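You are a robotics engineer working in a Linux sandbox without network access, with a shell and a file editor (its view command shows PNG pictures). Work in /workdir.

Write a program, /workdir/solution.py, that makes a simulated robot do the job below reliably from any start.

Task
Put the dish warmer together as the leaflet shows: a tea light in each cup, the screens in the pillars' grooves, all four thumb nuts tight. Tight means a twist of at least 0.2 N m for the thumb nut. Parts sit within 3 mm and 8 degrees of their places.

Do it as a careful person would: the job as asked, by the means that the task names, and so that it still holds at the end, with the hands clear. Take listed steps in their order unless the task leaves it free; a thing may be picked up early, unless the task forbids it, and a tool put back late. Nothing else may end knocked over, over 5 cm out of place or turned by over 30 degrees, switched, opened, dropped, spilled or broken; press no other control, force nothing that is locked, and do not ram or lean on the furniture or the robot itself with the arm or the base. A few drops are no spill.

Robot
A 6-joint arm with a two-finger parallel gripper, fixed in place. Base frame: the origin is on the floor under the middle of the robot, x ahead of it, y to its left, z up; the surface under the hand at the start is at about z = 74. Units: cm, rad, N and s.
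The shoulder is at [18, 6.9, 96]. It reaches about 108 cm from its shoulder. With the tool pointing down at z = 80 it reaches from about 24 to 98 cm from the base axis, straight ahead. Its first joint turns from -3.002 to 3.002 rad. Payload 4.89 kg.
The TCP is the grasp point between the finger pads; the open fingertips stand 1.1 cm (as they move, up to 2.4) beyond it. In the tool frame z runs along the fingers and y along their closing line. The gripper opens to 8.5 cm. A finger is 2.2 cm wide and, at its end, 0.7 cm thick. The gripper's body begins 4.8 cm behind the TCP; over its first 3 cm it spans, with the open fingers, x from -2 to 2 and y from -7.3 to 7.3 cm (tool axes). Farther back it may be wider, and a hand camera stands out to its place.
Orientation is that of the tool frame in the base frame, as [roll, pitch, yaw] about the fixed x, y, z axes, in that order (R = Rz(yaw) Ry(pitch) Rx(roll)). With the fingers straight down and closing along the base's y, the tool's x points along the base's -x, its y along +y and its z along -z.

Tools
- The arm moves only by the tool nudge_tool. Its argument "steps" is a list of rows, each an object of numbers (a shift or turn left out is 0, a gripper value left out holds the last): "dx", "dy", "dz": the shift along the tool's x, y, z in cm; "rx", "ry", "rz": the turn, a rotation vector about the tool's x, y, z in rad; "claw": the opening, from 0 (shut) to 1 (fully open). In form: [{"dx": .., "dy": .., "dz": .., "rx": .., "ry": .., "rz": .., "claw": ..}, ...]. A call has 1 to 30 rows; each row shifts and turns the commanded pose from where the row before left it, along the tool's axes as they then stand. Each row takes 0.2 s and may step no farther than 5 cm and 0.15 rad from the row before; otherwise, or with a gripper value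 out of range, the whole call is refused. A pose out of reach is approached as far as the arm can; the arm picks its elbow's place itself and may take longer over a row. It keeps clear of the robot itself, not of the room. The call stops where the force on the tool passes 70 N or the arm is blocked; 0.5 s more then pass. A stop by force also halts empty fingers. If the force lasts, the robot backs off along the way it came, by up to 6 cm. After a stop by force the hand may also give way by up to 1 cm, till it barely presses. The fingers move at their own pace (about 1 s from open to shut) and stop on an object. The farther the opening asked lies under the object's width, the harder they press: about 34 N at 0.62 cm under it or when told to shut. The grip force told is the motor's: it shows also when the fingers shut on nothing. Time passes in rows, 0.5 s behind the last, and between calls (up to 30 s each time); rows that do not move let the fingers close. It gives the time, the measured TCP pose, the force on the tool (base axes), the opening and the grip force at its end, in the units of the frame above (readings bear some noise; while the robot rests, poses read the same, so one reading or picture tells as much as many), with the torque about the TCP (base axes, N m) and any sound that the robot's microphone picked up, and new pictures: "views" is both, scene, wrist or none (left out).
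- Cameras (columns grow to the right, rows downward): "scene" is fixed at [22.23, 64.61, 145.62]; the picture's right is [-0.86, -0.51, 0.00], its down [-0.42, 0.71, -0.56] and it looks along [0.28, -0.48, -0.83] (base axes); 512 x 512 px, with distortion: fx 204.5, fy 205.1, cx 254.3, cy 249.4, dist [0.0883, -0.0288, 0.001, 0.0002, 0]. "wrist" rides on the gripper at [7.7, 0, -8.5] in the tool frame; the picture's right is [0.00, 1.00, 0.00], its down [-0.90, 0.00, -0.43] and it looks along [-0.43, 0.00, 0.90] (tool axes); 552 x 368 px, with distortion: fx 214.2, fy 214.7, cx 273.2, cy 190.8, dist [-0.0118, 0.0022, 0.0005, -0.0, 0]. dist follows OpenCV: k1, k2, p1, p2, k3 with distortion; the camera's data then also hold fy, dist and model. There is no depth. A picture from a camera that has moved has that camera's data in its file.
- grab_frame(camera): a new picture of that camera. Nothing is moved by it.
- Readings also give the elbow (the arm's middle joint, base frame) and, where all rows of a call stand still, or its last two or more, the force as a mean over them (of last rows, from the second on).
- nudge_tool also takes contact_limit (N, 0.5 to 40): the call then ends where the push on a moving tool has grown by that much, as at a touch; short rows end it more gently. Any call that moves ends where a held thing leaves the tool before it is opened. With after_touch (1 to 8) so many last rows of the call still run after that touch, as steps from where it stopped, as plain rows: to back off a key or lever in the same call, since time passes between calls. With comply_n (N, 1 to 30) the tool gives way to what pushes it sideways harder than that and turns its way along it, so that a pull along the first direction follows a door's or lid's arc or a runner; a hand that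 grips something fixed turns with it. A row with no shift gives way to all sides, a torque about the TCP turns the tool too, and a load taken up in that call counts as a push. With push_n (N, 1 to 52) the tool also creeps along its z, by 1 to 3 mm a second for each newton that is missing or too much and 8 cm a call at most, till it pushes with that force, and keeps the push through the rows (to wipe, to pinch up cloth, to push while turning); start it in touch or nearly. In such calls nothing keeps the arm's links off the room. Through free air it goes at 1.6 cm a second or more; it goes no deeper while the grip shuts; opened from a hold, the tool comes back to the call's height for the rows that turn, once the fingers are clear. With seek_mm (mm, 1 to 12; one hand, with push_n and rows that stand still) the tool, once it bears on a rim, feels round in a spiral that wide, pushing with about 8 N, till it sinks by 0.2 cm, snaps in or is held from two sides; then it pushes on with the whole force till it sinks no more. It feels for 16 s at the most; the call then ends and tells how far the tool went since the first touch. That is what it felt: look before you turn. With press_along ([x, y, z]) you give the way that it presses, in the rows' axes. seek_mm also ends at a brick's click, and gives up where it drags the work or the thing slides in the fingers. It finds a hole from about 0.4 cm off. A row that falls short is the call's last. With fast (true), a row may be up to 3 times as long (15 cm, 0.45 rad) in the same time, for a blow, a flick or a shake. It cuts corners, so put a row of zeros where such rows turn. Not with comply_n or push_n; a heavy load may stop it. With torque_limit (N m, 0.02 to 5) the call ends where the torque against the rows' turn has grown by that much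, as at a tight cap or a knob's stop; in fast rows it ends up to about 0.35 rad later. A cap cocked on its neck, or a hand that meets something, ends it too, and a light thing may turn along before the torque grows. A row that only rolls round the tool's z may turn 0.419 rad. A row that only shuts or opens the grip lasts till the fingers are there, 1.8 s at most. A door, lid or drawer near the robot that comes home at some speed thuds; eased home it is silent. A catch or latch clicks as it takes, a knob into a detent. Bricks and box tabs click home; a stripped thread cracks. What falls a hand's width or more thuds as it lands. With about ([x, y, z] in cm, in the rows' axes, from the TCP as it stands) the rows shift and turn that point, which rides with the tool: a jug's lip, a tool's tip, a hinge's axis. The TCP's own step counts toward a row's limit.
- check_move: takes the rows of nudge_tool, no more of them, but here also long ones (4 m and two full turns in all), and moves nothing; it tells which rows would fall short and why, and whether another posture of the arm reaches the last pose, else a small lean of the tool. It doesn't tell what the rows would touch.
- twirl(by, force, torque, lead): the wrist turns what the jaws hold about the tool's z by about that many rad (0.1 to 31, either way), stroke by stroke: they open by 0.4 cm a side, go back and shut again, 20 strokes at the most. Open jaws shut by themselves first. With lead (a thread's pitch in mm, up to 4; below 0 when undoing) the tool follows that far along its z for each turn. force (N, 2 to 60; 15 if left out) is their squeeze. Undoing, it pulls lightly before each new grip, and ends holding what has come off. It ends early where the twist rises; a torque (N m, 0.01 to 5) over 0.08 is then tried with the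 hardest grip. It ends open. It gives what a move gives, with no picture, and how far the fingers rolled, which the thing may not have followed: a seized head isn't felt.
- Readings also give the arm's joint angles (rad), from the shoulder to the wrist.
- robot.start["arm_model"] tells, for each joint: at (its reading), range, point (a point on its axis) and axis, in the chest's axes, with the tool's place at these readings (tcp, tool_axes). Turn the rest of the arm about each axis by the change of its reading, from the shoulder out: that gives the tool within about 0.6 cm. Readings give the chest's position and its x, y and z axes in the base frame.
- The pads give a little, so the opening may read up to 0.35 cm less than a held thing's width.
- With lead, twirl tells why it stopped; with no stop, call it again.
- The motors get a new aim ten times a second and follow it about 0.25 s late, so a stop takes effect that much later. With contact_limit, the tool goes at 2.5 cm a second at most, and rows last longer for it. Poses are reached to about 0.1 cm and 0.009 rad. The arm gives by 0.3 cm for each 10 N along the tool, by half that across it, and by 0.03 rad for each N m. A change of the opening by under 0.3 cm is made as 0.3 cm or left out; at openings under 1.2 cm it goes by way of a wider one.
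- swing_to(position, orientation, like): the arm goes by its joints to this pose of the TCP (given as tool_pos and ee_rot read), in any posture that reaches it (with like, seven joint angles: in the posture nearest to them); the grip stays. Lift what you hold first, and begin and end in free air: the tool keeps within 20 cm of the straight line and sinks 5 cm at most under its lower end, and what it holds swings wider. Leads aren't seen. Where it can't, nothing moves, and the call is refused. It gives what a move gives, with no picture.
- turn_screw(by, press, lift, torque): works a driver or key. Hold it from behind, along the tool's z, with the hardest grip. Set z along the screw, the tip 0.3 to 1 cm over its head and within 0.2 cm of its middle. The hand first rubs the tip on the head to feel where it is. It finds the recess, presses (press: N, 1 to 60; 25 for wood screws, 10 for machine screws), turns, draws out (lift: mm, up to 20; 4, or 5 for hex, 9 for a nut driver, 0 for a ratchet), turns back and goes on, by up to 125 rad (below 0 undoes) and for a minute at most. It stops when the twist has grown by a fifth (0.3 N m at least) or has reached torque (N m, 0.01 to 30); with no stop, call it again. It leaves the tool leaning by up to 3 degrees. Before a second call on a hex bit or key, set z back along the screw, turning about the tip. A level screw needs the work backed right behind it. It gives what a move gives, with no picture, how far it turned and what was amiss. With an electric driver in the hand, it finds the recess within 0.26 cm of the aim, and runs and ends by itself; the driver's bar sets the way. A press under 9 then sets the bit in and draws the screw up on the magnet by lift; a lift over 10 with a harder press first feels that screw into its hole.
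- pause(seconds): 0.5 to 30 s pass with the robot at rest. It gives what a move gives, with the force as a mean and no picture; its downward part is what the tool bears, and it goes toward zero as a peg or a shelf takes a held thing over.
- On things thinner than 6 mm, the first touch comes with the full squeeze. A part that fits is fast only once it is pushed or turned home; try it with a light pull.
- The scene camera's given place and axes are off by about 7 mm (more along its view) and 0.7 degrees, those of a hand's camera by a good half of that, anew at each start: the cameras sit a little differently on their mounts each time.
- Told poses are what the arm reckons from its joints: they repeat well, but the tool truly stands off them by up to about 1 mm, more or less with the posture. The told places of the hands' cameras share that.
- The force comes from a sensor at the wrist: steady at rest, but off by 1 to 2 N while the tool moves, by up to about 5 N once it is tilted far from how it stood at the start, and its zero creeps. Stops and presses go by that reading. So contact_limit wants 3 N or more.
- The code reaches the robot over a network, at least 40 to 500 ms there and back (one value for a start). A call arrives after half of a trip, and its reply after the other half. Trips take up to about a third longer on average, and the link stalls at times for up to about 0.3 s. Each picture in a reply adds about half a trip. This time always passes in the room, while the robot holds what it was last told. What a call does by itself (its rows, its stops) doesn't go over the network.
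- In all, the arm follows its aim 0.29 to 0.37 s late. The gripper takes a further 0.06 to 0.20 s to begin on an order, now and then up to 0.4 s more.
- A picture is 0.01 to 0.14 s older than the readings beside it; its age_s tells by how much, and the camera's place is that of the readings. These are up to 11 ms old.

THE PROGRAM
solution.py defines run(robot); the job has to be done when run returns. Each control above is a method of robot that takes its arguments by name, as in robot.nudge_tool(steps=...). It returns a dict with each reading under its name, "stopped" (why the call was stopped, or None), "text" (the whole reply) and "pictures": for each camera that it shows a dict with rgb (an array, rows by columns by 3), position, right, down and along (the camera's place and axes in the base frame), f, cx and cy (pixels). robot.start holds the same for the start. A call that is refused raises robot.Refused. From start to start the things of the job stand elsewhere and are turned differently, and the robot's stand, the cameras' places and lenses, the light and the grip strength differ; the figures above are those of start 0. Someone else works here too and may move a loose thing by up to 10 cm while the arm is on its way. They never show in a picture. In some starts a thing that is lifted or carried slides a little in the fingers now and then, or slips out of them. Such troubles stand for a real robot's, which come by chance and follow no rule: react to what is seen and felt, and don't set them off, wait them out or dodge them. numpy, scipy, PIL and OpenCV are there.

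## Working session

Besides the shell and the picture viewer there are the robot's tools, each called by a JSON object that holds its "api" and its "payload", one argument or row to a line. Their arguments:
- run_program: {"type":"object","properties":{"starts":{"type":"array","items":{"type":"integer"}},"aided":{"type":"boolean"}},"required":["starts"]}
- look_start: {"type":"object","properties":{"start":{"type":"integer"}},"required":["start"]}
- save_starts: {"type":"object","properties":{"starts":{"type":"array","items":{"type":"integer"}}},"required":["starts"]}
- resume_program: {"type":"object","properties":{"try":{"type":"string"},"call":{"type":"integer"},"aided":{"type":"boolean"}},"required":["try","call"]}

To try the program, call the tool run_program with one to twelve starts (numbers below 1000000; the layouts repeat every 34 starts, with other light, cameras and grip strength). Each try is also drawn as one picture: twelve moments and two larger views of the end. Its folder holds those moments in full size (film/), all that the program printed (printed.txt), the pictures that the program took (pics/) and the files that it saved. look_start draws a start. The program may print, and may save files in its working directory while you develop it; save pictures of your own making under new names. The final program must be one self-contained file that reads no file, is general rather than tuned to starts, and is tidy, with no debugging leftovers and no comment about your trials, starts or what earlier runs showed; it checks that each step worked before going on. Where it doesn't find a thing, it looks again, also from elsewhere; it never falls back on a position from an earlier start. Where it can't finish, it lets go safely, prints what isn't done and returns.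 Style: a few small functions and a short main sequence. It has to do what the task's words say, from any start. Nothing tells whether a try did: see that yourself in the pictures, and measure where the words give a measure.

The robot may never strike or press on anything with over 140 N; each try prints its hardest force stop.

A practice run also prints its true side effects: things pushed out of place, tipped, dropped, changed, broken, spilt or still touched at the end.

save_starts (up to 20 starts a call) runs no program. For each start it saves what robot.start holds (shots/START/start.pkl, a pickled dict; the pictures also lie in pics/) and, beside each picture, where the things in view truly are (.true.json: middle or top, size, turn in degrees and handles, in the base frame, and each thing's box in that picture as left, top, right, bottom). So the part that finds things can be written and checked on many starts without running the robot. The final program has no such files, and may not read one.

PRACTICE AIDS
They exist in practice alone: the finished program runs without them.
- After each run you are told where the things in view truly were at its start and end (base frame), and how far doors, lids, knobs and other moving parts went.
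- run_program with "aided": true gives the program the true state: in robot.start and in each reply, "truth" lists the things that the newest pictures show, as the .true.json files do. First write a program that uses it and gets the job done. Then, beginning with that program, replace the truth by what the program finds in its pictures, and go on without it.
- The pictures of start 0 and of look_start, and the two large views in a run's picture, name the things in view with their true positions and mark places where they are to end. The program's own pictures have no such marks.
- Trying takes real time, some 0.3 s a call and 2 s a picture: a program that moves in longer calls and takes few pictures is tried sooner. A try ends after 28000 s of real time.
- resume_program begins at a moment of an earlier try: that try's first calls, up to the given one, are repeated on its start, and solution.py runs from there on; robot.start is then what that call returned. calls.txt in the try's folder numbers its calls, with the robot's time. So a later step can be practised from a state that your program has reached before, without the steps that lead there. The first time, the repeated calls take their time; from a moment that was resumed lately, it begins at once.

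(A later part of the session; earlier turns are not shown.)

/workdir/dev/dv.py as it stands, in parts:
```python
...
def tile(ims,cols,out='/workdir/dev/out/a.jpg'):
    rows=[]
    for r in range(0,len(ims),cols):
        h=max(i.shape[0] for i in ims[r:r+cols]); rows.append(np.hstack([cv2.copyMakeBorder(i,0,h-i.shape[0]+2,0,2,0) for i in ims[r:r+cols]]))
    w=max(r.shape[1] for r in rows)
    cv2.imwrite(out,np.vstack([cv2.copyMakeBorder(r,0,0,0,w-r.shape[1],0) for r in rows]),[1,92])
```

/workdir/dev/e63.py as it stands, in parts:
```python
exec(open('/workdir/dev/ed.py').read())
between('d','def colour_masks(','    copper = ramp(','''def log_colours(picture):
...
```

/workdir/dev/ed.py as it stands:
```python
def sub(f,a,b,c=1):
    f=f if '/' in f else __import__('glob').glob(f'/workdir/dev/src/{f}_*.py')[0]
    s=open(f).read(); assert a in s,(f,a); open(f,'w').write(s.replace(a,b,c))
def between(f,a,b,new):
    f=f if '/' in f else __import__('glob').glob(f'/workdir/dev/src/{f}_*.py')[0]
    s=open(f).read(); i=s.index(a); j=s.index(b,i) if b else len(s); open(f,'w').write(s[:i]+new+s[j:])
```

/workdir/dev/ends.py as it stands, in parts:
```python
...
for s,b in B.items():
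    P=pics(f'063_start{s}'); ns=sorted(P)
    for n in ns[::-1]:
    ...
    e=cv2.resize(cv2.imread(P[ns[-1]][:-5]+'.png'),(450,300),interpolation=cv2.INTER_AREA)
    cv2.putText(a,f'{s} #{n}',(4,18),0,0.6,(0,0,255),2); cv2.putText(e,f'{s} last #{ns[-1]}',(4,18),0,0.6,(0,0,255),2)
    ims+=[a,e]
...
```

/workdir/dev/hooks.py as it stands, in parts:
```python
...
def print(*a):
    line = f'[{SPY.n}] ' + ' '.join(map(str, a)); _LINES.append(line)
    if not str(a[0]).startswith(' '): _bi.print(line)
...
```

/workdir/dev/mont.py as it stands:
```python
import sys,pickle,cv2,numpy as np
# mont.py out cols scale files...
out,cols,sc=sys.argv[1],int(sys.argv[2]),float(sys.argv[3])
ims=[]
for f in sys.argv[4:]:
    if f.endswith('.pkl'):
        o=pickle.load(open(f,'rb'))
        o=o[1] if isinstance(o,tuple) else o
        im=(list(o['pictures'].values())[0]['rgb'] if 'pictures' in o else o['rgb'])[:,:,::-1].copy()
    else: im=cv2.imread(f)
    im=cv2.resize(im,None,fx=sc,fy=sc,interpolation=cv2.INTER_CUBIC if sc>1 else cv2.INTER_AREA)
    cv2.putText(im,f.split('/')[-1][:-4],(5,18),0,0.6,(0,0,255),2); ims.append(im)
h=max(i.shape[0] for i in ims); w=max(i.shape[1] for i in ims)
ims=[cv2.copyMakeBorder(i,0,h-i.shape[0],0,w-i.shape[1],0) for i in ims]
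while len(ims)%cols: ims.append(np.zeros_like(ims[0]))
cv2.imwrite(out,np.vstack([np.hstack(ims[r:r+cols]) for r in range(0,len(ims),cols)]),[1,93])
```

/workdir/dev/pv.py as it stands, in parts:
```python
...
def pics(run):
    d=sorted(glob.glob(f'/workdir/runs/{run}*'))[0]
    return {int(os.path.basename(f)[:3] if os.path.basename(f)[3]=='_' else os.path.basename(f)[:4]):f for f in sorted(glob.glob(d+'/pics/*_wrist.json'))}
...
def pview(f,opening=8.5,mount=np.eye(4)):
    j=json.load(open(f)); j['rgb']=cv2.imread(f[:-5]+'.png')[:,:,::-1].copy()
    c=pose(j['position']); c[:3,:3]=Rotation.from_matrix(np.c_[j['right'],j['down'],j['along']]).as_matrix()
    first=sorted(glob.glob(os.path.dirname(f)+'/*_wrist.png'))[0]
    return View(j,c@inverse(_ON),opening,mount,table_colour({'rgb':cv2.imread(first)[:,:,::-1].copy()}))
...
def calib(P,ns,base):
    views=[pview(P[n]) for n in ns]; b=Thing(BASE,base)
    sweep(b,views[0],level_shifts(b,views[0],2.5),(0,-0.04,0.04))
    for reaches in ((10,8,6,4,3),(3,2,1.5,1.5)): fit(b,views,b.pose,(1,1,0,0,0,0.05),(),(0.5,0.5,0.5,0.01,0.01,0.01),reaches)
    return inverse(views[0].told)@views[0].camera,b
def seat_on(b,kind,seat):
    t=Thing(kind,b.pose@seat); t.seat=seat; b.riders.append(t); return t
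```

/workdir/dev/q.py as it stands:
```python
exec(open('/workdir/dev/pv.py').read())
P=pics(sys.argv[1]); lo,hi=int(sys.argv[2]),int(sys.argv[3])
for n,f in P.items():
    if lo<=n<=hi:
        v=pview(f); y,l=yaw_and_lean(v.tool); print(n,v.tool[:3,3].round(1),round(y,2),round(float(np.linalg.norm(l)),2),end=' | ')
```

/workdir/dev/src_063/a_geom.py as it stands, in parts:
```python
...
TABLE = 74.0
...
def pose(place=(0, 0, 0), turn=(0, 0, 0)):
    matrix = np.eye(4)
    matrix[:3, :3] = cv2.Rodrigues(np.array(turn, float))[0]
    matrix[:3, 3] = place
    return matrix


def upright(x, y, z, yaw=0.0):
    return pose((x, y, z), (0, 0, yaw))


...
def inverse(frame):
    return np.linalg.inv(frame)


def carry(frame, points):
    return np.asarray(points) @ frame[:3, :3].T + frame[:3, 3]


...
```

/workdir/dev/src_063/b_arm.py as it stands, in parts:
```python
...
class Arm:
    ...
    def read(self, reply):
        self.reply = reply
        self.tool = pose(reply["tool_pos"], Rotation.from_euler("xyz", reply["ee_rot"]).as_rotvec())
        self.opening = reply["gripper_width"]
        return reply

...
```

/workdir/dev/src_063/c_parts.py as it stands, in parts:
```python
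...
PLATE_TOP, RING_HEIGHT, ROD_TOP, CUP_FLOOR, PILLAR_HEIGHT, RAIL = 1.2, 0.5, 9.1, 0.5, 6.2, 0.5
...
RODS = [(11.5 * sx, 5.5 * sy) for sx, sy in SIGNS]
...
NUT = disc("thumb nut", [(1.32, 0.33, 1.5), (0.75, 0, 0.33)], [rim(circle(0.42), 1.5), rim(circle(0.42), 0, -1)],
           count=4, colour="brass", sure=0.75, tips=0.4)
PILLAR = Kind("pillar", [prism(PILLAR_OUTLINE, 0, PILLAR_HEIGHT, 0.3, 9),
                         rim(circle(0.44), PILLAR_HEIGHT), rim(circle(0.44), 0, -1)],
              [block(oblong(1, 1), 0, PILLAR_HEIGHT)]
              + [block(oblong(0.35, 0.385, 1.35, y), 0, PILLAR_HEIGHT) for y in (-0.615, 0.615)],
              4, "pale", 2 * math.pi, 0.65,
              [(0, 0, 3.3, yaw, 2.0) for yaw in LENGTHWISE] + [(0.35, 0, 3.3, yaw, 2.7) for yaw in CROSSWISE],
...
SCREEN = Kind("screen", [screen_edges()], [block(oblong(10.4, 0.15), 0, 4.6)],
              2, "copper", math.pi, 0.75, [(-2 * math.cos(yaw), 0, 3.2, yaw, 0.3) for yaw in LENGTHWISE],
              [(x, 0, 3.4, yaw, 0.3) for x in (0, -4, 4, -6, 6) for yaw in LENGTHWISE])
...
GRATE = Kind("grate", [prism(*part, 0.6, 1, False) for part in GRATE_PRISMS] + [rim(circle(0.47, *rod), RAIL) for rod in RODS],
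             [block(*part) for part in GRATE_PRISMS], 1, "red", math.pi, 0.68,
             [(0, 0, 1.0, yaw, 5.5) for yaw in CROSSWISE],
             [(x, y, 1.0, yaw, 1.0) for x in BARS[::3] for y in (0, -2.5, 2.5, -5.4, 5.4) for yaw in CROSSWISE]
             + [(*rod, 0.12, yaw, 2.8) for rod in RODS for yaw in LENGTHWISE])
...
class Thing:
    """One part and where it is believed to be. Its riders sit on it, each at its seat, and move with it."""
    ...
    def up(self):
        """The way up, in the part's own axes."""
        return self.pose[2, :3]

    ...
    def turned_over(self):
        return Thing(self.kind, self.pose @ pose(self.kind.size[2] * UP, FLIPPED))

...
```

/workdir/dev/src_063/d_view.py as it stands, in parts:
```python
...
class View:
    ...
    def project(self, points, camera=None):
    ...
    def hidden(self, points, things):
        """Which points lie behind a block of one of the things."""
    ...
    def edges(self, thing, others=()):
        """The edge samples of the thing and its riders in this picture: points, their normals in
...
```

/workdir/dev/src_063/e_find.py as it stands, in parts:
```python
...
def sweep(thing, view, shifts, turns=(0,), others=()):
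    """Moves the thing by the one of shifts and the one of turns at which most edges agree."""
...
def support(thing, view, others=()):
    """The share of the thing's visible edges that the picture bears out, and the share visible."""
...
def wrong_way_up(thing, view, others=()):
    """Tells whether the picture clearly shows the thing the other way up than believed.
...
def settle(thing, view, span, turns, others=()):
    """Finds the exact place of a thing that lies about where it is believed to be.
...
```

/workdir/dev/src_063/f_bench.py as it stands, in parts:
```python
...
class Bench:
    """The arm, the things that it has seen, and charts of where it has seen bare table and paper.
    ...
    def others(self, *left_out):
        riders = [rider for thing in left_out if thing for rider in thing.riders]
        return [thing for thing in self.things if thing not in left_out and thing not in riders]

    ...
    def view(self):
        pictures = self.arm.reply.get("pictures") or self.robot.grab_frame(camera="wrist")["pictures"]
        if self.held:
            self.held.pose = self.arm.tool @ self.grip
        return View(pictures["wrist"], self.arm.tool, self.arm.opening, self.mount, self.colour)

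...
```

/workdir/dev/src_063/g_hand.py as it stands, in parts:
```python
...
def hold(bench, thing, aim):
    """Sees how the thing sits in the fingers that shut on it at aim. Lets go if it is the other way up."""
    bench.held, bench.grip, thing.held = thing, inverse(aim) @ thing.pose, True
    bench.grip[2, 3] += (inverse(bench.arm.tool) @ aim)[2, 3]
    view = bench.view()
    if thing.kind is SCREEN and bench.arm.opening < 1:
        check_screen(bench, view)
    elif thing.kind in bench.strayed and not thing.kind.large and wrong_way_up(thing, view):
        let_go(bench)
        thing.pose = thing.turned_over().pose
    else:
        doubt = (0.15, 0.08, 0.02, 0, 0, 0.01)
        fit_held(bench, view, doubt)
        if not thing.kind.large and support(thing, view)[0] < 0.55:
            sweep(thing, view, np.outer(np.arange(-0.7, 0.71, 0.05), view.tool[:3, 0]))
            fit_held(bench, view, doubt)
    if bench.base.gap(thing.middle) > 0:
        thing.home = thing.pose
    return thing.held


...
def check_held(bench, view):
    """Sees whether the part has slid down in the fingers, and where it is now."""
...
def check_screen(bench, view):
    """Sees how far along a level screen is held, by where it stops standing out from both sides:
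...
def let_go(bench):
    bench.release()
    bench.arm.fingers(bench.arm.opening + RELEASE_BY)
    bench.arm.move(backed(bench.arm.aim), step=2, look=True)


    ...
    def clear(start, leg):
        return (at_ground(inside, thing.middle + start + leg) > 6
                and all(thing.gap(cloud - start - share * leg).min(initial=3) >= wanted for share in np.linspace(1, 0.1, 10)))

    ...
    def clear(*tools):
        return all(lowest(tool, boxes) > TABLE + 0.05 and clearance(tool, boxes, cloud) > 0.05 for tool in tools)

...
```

View /workdir/dev/out/e1.jpg

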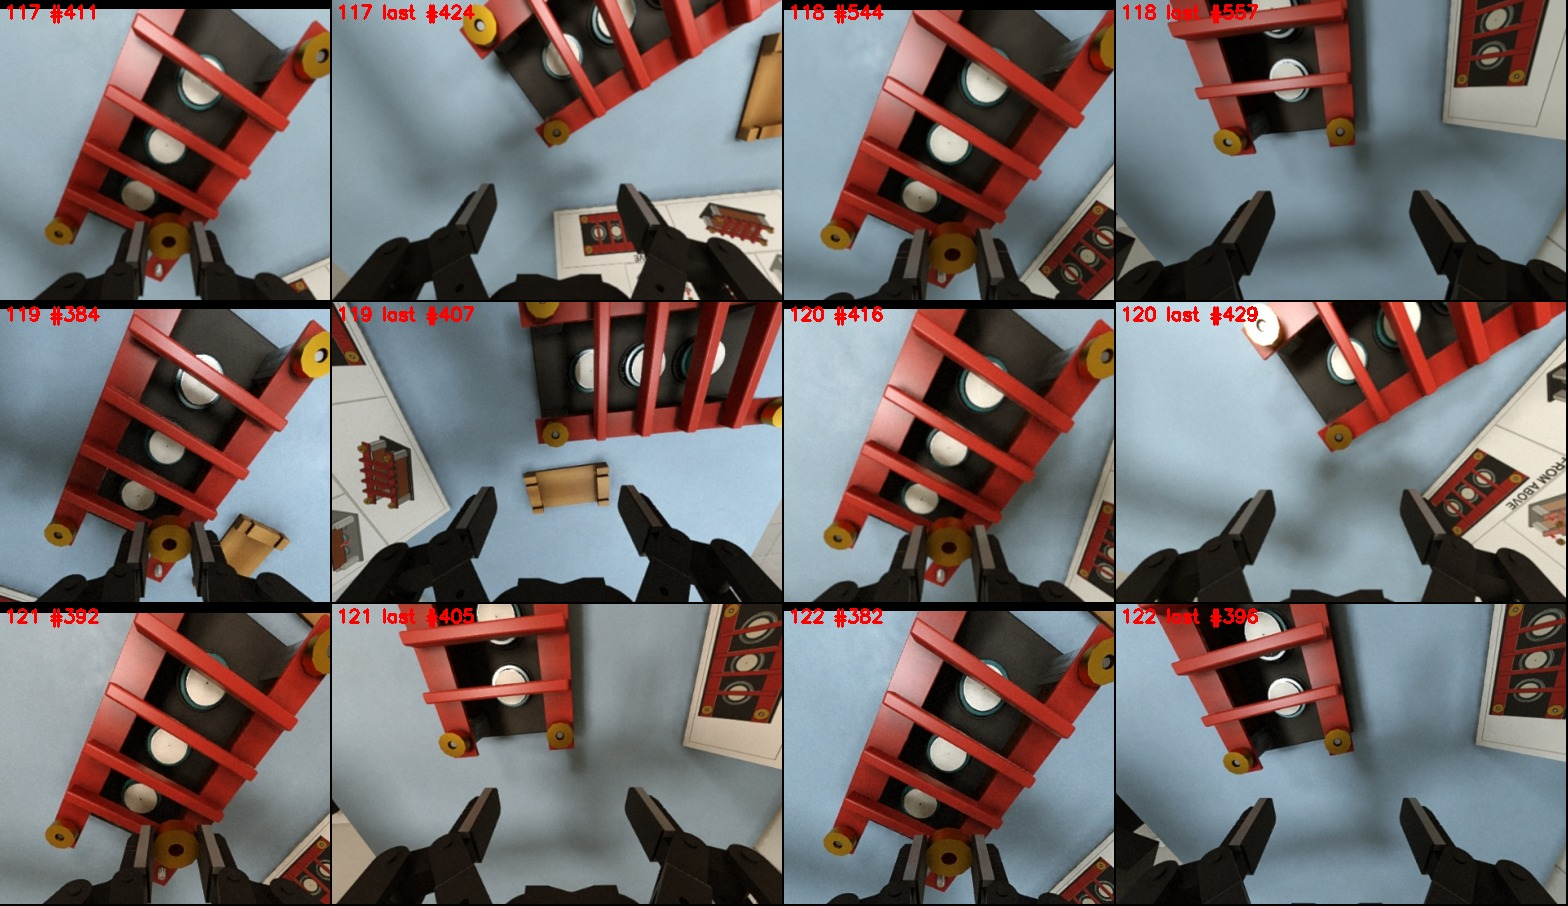

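View /workdir/dev/out/e2.jpg

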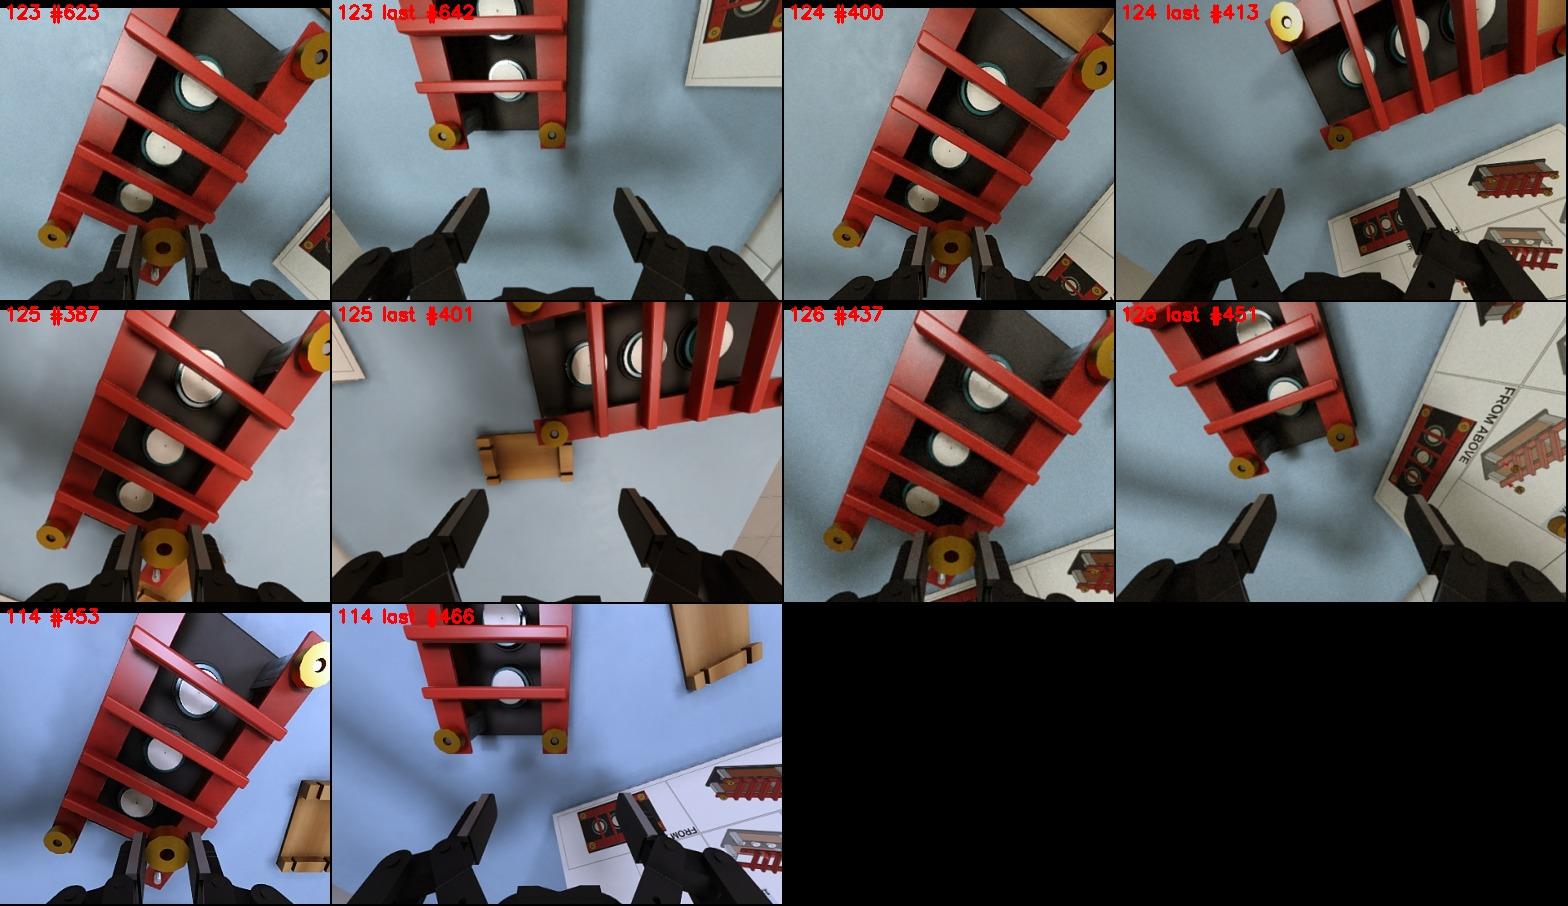

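```bash
cd /workdir && cat > dev/ends2.py <<'EOF'
exec(open('/workdir/dev/pv.py').read())
B={117:(67.4,-27.6),118:(68.6,-26.2),119:(68.1,-13.4),120:(77.9,-26.3),121:(78.9,-27.7),122:(63.7,-28.4),123:(81.2,24.5),124:(61.6,27.9),125:(68.6,-7.1),126:(74.5,-39.9)}
Y={117:-111,118:-135,119:132,120:-161,121:-133,122:-135,123:89,124:-92,125:-39,126:81}
ims=[]
for s,b in B.items():
    P=pics(f'063_start{s}'); ns=sorted(P)[-150:][::-1]; base=upright(*b,TABLE,math.radians(Y[s])); got={}
    for n in ns:
        v=pview(P[n])
        for i,rod in enumerate(RODS):
            p=carry(base,(*rod,8.9)); uv=v.project(p[None])[0]
            if i not in got and 30<uv[0]<522 and 26<uv[1]<250 and v.clear[int(uv[1])-20:int(uv[1])+20,int(uv[0])-20:int(uv[0])+20].min()>0 and np.linalg.norm(p-v.camera[:3,3])<32:
                x,y=uv.astype(int); a=cv2.copyMakeBorder(cv2.imread(P[n][:-5]+'.png'),50,50,50,50,0)[y+50-36:y+50+36,x+50-36:x+50+36]
                a=cv2.resize(a,None,fx=2,fy=2,interpolation=cv2.INTER_CUBIC); cv2.putText(a,f'{s} #{n}',(2,12),0,0.45,(255,255,255),1); got[i]=a
        if len(got)==4: break
    ims+=[got.get(i,np.zeros((144,144,3),np.uint8)) for i in range(4)]
tile(ims,8,'/workdir/dev/out/e1.jpg')
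EOF
python dev/ends2.py; python dev/q.py 063_start118 330 490; echo; echo; grep -n pause runs/063_start117/calls.txt; python dev/q.py 063_start117 20 330 | tr '|' '\n' | awk '{printf "%s|",$0}' | cut -c1-4200
```

```text
337 [ 72.8 -14.1  85.4] 1.04 0.0 | 344 [ 72.9 -14.3  92. ] -1.39 0.01 | 345 [ 74.2 -12.9  91.7] 0.81 0.01 | 347 [ 60.2 -18.6  83.8] 2.36 0.0 | 351 [ 60.3 -18.5  76.8] 2.36 0.01 | 354 [ 71.3 -25.6  91.8] 0.26 0.01 | 357 [ 60.3 -18.5  83.8] 2.35 0.01 | 360 [ 60.3 -18.5  84.2] 2.35 0.01 | 361 [ 58.2 -16.4  94. ] 2.35 0.01 | 362 [ 71.2 -27.6 100.9] -0.4 0.0 | 364 [ 60.3 -18.7  83.7] 2.35 0.01 | 368 [ 60.2 -18.6  76.7] 2.35 0.01 | 371 [ 71.3 -25.6  91.6] 0.26 0.0 | 374 [ 60.3 -18.7  83. ] 2.35 0.01 | 377 [ 60.2 -18.7  83.7] 2.35 0.01 | 378 [ 58.2 -16.5  94. ] 2.35 0.01 | 379 [ 71.2 -27.5 100.9] -0.4 0.0 | 382 [ 60.1 -18.8  83.7] 2.35 0.0 | 385 [ 60.1 -18.8  76.8] 2.35 0.0 | 388 [ 71.3 -25.6  91.7] 0.26 0.01 | 391 [ 60.2 -18.8  83. ] 2.35 0.01 | 394 [ 60.1 -18.8  83.8] 2.35 0.01 | 395 [ 58.1 -16.6  94. ] 2.35 0.0 | 396 [ 71.2 -27.5 100.9] -0.4 0.01 | 398 [ 60.  -19.   83.8] 2.35 0.0 | 402 [ 60.1 -18.9  76.8] 2.35 0.0 | 405 [ 71.4 -25.6  91.8] 0.26 0.0 | 406 [ 80.2 -22.2  88.4] 0.26 0.0 | 435 [ 80.3 -22.3  85.8] 0.26 0.0 | 438 [ 80.2 -22.3  92.5] 0.09 0.01 | 439 [ 83.2 -21.9  94. ] 0.09 0.0 | 440 [ 71.2 -27.5 101. ] -0.4 0.0 | 441 [ 81.7 -20.5  92.1] 0.9 0.0 | 442 [ 79.9 -20.2  92.1] 1.8 0.0 | 443 [ 71.2 -27.5  98.1] -0.4 0.0 | 444 [ 89.6 -25.7  90.2] -0.3 0.0 | 445 [ 89.  -25.3  90.3] -0.29 0.0 | 446 [ 71.2 -27.5  98.1] -0.39 0.0 | 447 [ 85.7 -26.   96.9] -0.31 0.0 | 449 [ 80.  -22.1  91.5] 0.79 0.26 | 451 [ 78.7 -23.4  84.7] 0.79 0.26 | 454 [84.3 17.2 82.8] 0.79 0.26 | 457 [85.5 18.4 83.6] 0.79 0.26 | 458 [87.7 20.5 94. ] 0.79 0.0 | 460 [ 64.4 -11.7  83.9] -1.05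 0.01 | 463 [ 64.4 -11.7  76.8] -1.05 0.01 | 466 [ 71.3 -25.5  91.8] 0.26 0.0 | 467 [ 80.4 -22.1  88.4] 0.26 0.0 | 481 [ 80.7 -21.9  85.4] 0.26 0.0 | 488 [ 80.6 -21.9  91.7] -0.04 0.01 | 489 [ 81.1 -20.1  91.6] 1.27 0.0 | 

251:251 538.6 s pause
20 [ 64.2 -26.3  90.1] -0.42 0.3 | 22 [ 70.1 -29.1  88. ] -0.43 0.0 | 23 [ 69.3 -25.5  92. ] 0.87 0.0 | 24 [ 65.7 -25.3  96. ] 2.17 0.01 | 28 [ 48.  -44.8  83.8] -0.26 0.0 | 29 [ 48.  -44.8  83.8] -0.53 0.0 | 33 [ 48.  -44.8  76.9] -0.53 0.0 | 36 [ 66.3 -30.5  91.9] -1.94 0.0 | 38 [ 64.9 -34.   81. ] -1.94 0.0 | 44 [ 64.9 -34.1  85.1] -1.94 0.01 | 45 [ 66.5 -35.3  87.9] -0.65 0.0 | 48 [ 44.7 -61.9  83.7] -1.05 0.0 | 52 [ 44.5 -62.1  76.7] -1.05 0.0 | 55 [ 68.7 -30.4  91.7] -1.15 0.0 | 57 [ 67.4 -27.7  80.9] -1.15 0.0 | 63 [ 67.5 -27.8  84.9] -1.15 0.01 | 64 [ 69.5 -27.4  88. ] 0.15 0.0 | 67 [ 60.7 -57.5  83.8] -1.58 0.0 | 70 [ 60.8 -57.5  76.8] -1.58 0.0 | 74 [ 68.6 -24.9  91.8] 1.2 0.0 | 76 [ 70.  -21.3  81. ] 1.2 0.0 | 81 [ 69.9 -21.4  85.1] 1.2 0.0 | 83 [ 71.9 -21.6  87.9] -0.1 0.0 | 85 [ 28.5 -40.6  84. ] -1.05 0.0 | 89 [ 28.5 -40.9  77. ] -1.05 0.0 | 93 [ 66.3 -30.5  91.9] -1.94 0.0 | 94 [ 65.  -34.   82.2] -1.94 0.0 | 100 [ 65.  -34.   86.6] -1.94 0.0 | 101 [ 66.6 -35.3  87.9] -0.64 0.0 | 103 [ 84.1 -35.5  84. ] -0.53 0.0 | 107 [ 84.2 -35.6  77. ] -0.53 0.0 | 110 [ 69.9 -29.4  91.9] -0.63 0.0 | 112 [ 67.4 -27.7  82.1] -0.63 0.0 | 117 [ 67.4 -27.7  86. ] -0.63 0.01 | 118 [ 69.1 -26.5  88. ] 0.67 0.0 | 121 [ 75.3 -64.5  83.7] -0.01 0.26 | 124 [ 77.3 -64.7  76.9] -0.01 0.26 | 128 [82.8 11.8 82.8] 0.78 0.26 | 132 [81.5 10.5 83.6] 0.78 0.26 | 133 [83.1 12.  84. ] 0.78 0.0 | 136 [83.1 12.1 77. ] 0.78 0.0 | 140 [ 68.5 -24.9  92. ] 1.2 0.01 | 141 [ 69.9 -21.3  82.2] 1.21 0.0 | 146 [ 69.9 -21.3  86.1] 1.21 0.0 | 147 [ 72.  -21.4  88.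 ] -0.09 0.01 | 150 [ 46.9 -35.6  86.7] -0.08 0.0 | 153 [ 46.9 -35.6  79.7] -0.09 0.0 | 156 [ 68.6 -24.9  94.8] 1.21 0.0 | 158 [ 66.4 -15.   91.3] 1.21 0.0 | 164 [ 66.4 -14.9  87.9] 1.21 0.0 | 165 [ 68.3 -15.5  88. ] -0.09 0.0 | 168 [ 53.5 -52.3  86.7] -0.55 0.0 | 171 [ 53.7 -52.4  79.7] -0.54 0.0 | 174 [ 68.6 -24.9  94.8] 1.19 0.0 | 176 [ 76.7 -19.   91.3] 1.19 0.0 | 182 [ 76.7 -18.9  87.9] 1.19 0.0 | 183 [ 78.6 -19.5  88. ] -0.11 0.0 | 186 [ 61.7 -66.2  86.7] 0.42 0.0 | 189 [ 61.7 -66.5  79.7] 0.43 0.0 | 192 [ 66.4 -30.5  94.7] -1.94 0.0 | 193 [ 58.2 -36.3  91.3] -1.94 0.0 | 200 [ 58.2 -36.3  88.1] -1.94 0.0 | 201 [ 56.3 -35.9  88. ] 3.04 0.0 | 204 [ 57.4 -72.   86.7] 0.63 0.0 | 207 [ 57.4 -72.   79.7] 0.63 0.0 | 210 [ 66.3 -30.5  94.8] -1.95 0.01 | 211 [ 68.4 -40.4  91.4] -1.95 0.01 | 218 [ 68.4 -40.3  87.9] -1.95 0.0 | 219 [ 70.1 -41.2  88. ] -0.65 0.0 | 221 [ 88.7 -19.8  87.2] -0.78 0.0 | 224 [ 89.1 -19.7  80.2] -0.79 0.0 | 228 [ 66.3 -30.4  94.5] -1.95 0.0 | 229 [ 73.3 -27.6  89.5] -1.95 0.0 | 235 [ 71.7 -27.   87.8] -1.95 0.0 | 244 [ 73.4 -27.7  87.9] -1.95 0.0 | 245 [ 74.2 -30.8  94. ] -0.65 0.0 | 247 [ 92.5 -16.3  87.2] -0.79 0.0 | 250 [ 92.7 -16.3  80.2] -0.79 0.0 | 253 [ 66.3 -30.5  94.5] -1.95 0.0 | 254 [ 63.  -23.9  89.5] -1.95 0.0 | 259 [ 64.6 -24.5  87.8] -1.95 0.0 | 269 [ 63.  -23.9  87.8] -1.95 0.0 | 270 [ 60.3 -25.4  93.9] 3.03 0.0 | 271 [ 69.3 -16.   90. ] -0.25 0.0 | 273 [ 79.6 -20.   90. ] -0.27 0.0 | 274 [ 60.7 -37.7  90. ] -0.6 0.0 | 275 [ 71.  -41.6  90. ] -0.58 0.01 | 277 [97.  -7.5 83.6] -0.59 0.17 | 280 [98.3 -8.4 76.7] -0.59 0.17 | 284 [78.9  2.2 83.5] -0.59 0.17 | 287 [92.8 -0.4 84. ] 0.98 0.0 | 290 [93.1 -0.7 77. ] 0.97 0.0 | 295 [93.1 -0.7 88. ] 0.97 0.0 | 296 [94.8  1.8 94. ] 0.97 0.0 | 297 [ 70.1 -28.9 101. ] -0.43 0.0 | 300 [93.1 -0.8 84.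 ] 0.97 0.0 | 303 [93.1 -0.8 77. ] 0.97 0.0 | 306 [ 70.3 -28.8  91.9] -0.37 0.0 | 307 [ 67.5 -27.7  88.6] -0.37 0.0 | 314 [ 67.4 -27.7  91.4] -0.37 0.0 | 315 [ 67.3 -29.7  97.2] -1.67 0.0 | 318 [ 34.3 -61.4  83.8] -2.09 0.0 | 321 [ 34.4 -61.4  76.8] -2.1 0.0 | 324 [ 67.8 -24.8  91.8] 1.46 0.0 | 325 [ 66.5 -15.   88.4] 1.46 0.0 | |
```

View /workdir/dev/out/e1.jpg

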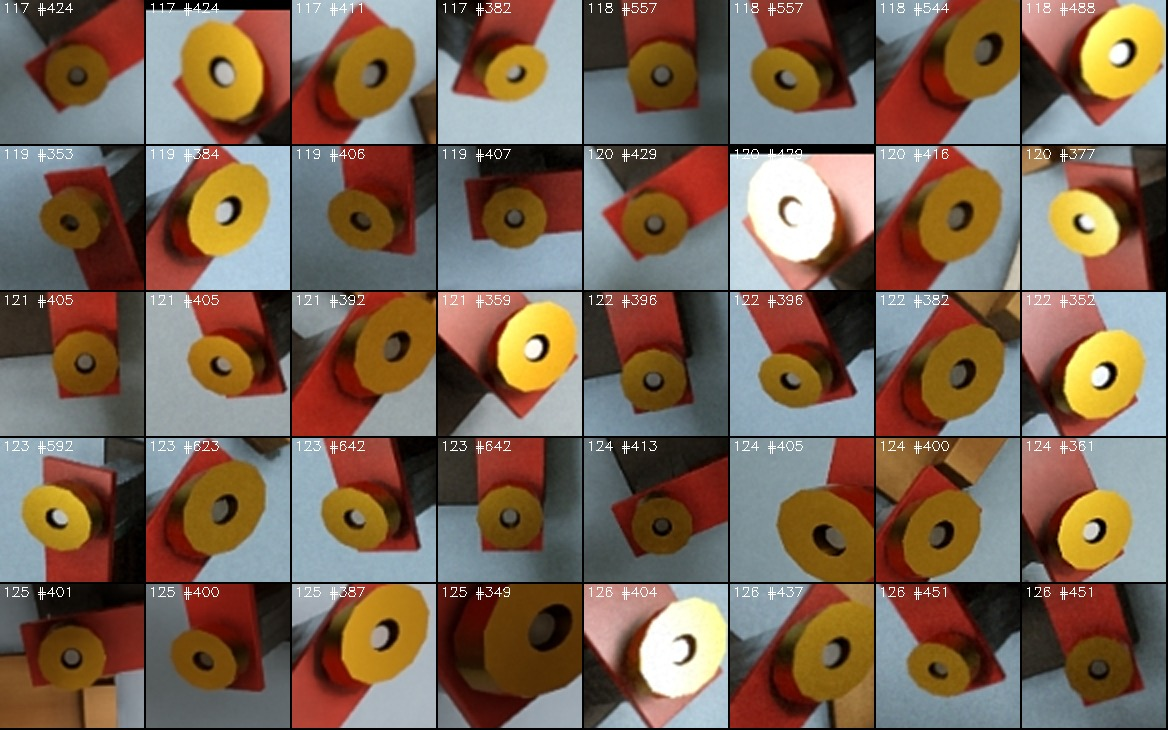

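```bash
cd /workdir && P=runs/063_start118/pics; Q=runs/063_start117/pics; python dev/mont.py dev/out/m.jpg 4 0.65 $P/351_wrist.png $P/354_wrist.png $P/406_wrist.png $P/435_wrist.png $P/438_wrist.png $P/440_wrist.png $P/447_wrist.png $P/451_wrist.png $P/458_wrist.png $Q/290_wrist.png $Q/295_wrist.png $Q/300_wrist.png
```

```text
(no output)
```

View /workdir/dev/out/m.jpg

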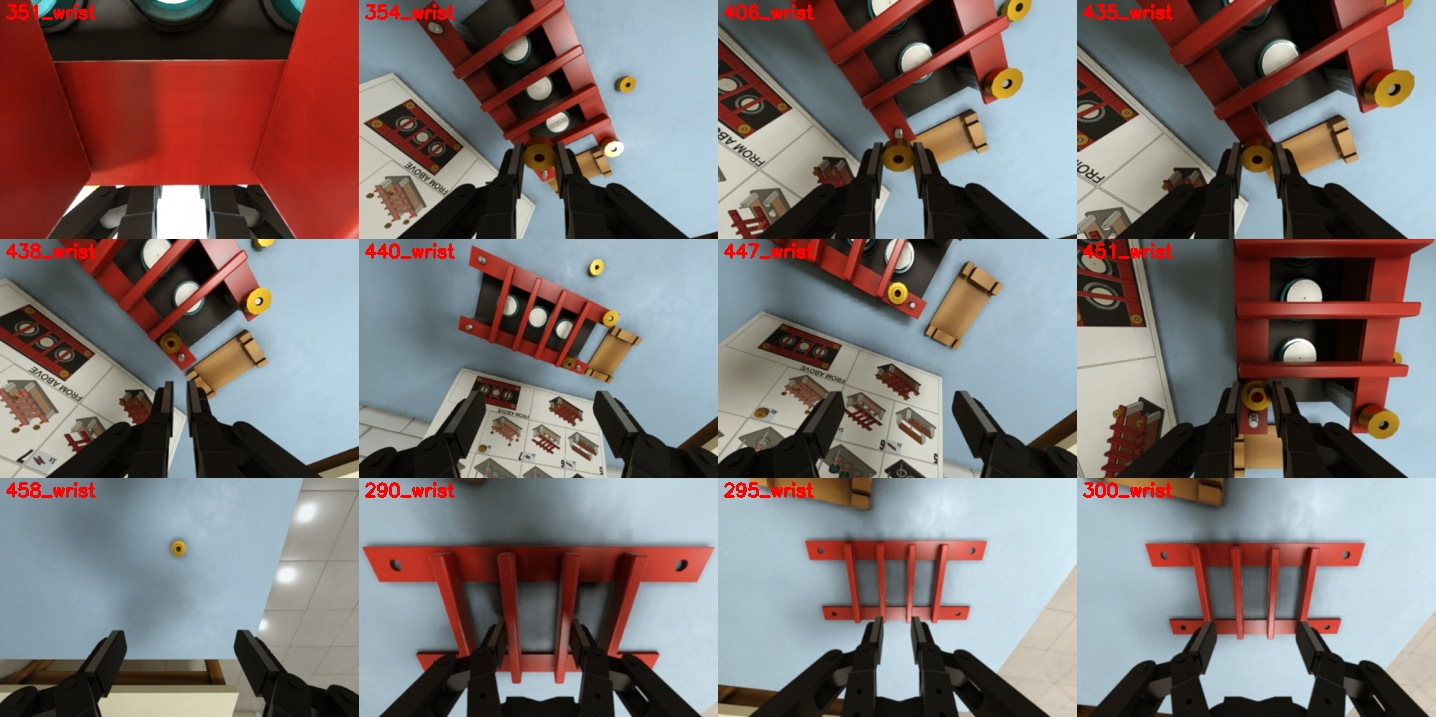

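```bash
cd /workdir && python dev/q.py 063_start118 0 32; echo; cat > dev/t118.py <<'EOF'
exec(open('/workdir/dev/pv.py').read())
P=pics('063_start118'); bp=upright(68.6,-26.2,TABLE,math.radians(-135))
ns=[n for n in sorted(P) if n<40 and math.dist(pview(P[n]).tool[:2,3],bp[:2,3])<11 and 87<pview(P[n]).tool[2,3]<103.5][:10]
mount,b=calib(P,ns,bp); print(ns,b.pose[:3,3])
things=[b]
for x,y in RODS: things.append(seat_on(b,PILLAR,upright(x,y,PLATE_TOP,math.pi*(x>0))))
for y in (-5.5,5.5): things.append(seat_on(b,SCREEN,upright(0,y,PLATE_TOP)))
things.append(seat_on(b,GRATE,upright(0,0,PLATE_TOP+PILLAR_HEIGHT)))
class A: pass
for a,g,h in ((347,351,354),(364,368,371),(382,385,388),(398,402,405)):
    va,vg,vh=pview(P[a],4.3,mount),pview(P[g],2.6,mount),pview(P[h],2.6,mount)
    nut=Thing(NUT,upright(*vg.tool[:2,3],TABLE)); nut.held=True
    print('approach shown %.2f'%va.edges(nut,things)[2],'grip shown %.2f'%vg.edges(nut,things)[2],'support %.2f'%support(nut,vg)[0],end=' ')
    grip0=inverse(vg.tool)@nut.pose
    sweep(nut,vg,np.outer(np.arange(-0.7,0.71,0.05),vg.tool[:3,0])); grip1=inverse(vg.tool)@nut.pose
    nut.pose=vh.tool@grip0; s0=support(nut,vh)[0]
    sweep(nut,vh,np.outer(np.arange(-0.7,0.71,0.05),vh.tool[:3,0])); grip2=inverse(vh.tool)@nut.pose
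    print('x by blind sweep %.2f'%grip1[0,3],'x seen aloft %.2f (support %.2f, unswept %.2f)'%(grip2[0,3],support(nut,vh)[0],s0))
EOF
python dev/t118.py; P=runs/063_start118/pics; python dev/mont.py dev/out/m.jpg 2 0.8 $P/347_wrist.png $P/398_wrist.png
```

```text
0 [  8.7 -42.5 107.8] -0.0 0.0 | 1 [ 41.6 -50.8 104. ] -0.96 0.25 | 3 [ 61.  -28.7 104. ] -0.48 0.25 | 5 [ 76.3 -23.4 104. ] -0.32 0.01 | 7 [ 89.9  -0.1 104. ] 0.0 0.0 | 9 [ 64.4 -60.3 104. ] -0.8 0.0 | 11 [ 42.  -12.1 104. ] -0.32 0.25 | 13 [ 89.   13.3 104. ] 0.16 0.0 | 14 [ 71.3 -27.6 103. ] -0.4 0.0 | 16 [ 74.8 -19.3  96. ] -0.4 0.0 | 17 [ 67.8 -35.9  96. ] -0.4 0.0 | 18 [ 68.1 -29.4  92. ] -1.7 0.0 | 20 [ 65.6 -26.9  96. ] -3.0 0.01 | 21 [ 65.6 -26.9  88. ] -3.0 0.01 | 23 [ 65.3 -25.1  90. ] -0.4 0.3 | 25 [ 71.4 -27.7  88. ] -0.4 0.0 | 26 [ 70.4 -24.1  92. ] 0.9 0.0 | 28 [ 66.7 -24.   96. ] 2.2 0.0 | 31 [ 43.2 -23.8  83.8] -0.0 0.0 | 
[14, 16, 17, 18, 20, 21, 23, 25, 26, 28] [ 68.46  -26.272  74.   ]
approach shown 1.00 grip shown 0.00 support 0.00 x by blind sweep -0.40 x seen aloft 0.00 (support 0.93, unswept 0.93)
approach shown 1.00 grip shown 0.00 support 0.00 x by blind sweep 0.25 x seen aloft -0.05 (support 0.79, unswept 0.33)
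approach shown 1.00 grip shown 0.00 support 0.00 x by blind sweep -0.01 x seen aloft -0.06 (support 0.91, unswept 0.60)
approach shown 1.00 grip shown 0.00 support 0.00 x by blind sweep 0.05 x seen aloft -0.10 (support 0.80, unswept 0.24)
```

View /workdir/dev/out/m.jpg

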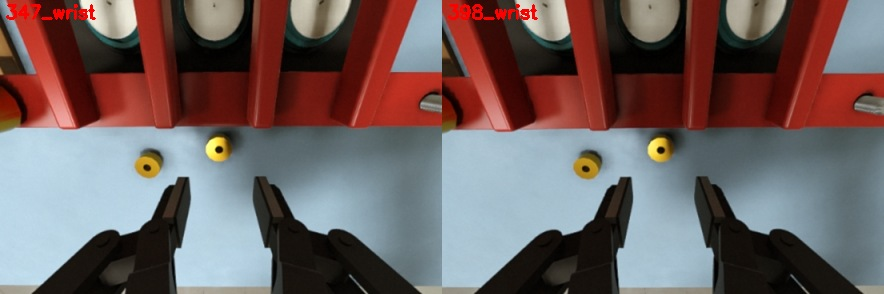

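```bash
cd /workdir && cat > dev/e64.py <<'EOF'
exec(open('/workdir/dev/ed.py').read())
sub('g','''    """Sees how the thing sits in the fingers that shut on it at aim. Lets go if it is the other way up."""''',
'''    """Sees how the thing sits in the fingers that shut on it at aim, unless other things hide it.
    Lets go if it is the other way up."""''')
sub('g','''    view = bench.view()
    if thing.kind is SCREEN and bench.arm.opening < 1:
        check_screen(bench, view)
    elif thing.kind in bench.strayed and not thing.kind.large and wrong_way_up(thing, view):
        let_go(bench)
        thing.pose = thing.turned_over().pose
    else:
''','''    view = bench.view()
    in_sight = view.hidden(thing.points, bench.others(thing)).mean() < 0.7
    if thing.kind is SCREEN and bench.arm.opening < 1:
        check_screen(bench, view)
    elif in_sight and thing.kind in bench.strayed and not thing.kind.large and wrong_way_up(thing, view):
        let_go(bench)
        thing.pose = thing.turned_over().pose
    elif in_sight:
''')
EOF
python dev/e64.py && diff <(cat dev/src_063/*.py) <(cat dev/src/*.py)
sed '/^class A/,$d' dev/t118.py > dev/t118b.py; cat >> dev/t118b.py <<'EOF'
class A: pass
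for a,g,h in ((347,351,354),(364,368,371),(382,385,388),(398,402,405),(460,463,466)):
    va,vg,vh=pview(P[a],4.3,mount),pview(P[g],2.6,mount),pview(P[h],2.6,mount)
    nut=Thing(NUT,upright(*vg.tool[:2,3],TABLE)); settle(nut,va,1.0,(0,),things)
    B=Bench.__new__(Bench); B.things=things+[nut]; B.strayed=set(); B.arm=A(); B.arm.opening=2.6; B.arm.tool=vg.tool; B.held=None
    B.view=lambda: (setattr(nut,'pose',vg.tool@B.grip),vg)[1]
    hold(B,nut,vg.tool); print(g,'hidden %.2f'%vg.hidden(nut.points,things).mean(),'grip',B.grip[:3,3],end=' ')
    B.arm.tool=vh.tool; nut.pose=vh.tool@B.grip; check_held(B,vh); print('aloft',B.grip[:3,3],'support %.2f'%support(nut,vh)[0])
EOF
python dev/t118b.py
```

```text
1191c1191,1192
<     """Sees how the thing sits in the fingers that shut on it at aim. Lets go if it is the other way up."""
---
>     """Sees how the thing sits in the fingers that shut on it at aim, unless other things hide it.
>     Lets go if it is the other way up."""
1194a1196
>     in_sight = view.hidden(thing.points, bench.others(thing)).mean() < 0.7
1197c1199
<     elif thing.kind in bench.strayed and not thing.kind.large and wrong_way_up(thing, view):
---
>     elif in_sight and thing.kind in bench.strayed and not thing.kind.large and wrong_way_up(thing, view):
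1200c1202
<     else:
---
>     elif in_sight:
[14, 16, 17, 18, 20, 21, 23, 25, 26, 28] [ 68.46  -26.272  74.   ]
351 hidden 1.00 grip [ 0.03  -0.076  2.827] aloft [ 0.011 -0.03   2.819] support 0.95
368 hidden 1.00 grip [-0.033 -0.06   2.746] aloft [-0.078 -0.029  2.733] support 0.87
385 hidden 1.00 grip [-0.034 -0.144  2.784] aloft [-0.063 -0.037  2.777] support 0.90
402 hidden 1.00 grip [-0.048 -0.091  2.798] aloft [-0.099 -0.031  2.785] support 0.83
463 hidden 0.00 grip [ 0.051 -0.021  2.815] aloft [ 0.056 -0.033  2.811] support 0.88
```

```bash
cd /workdir && cp -r dev/src dev/src_064 && cat dev/src/*.py > solution.py && python -B -c "
import ast; ast.parse(open('solution.py').read()); import solution; print('ok')"; wc -l solution.py
```

```text
ok
1928 solution.py
```

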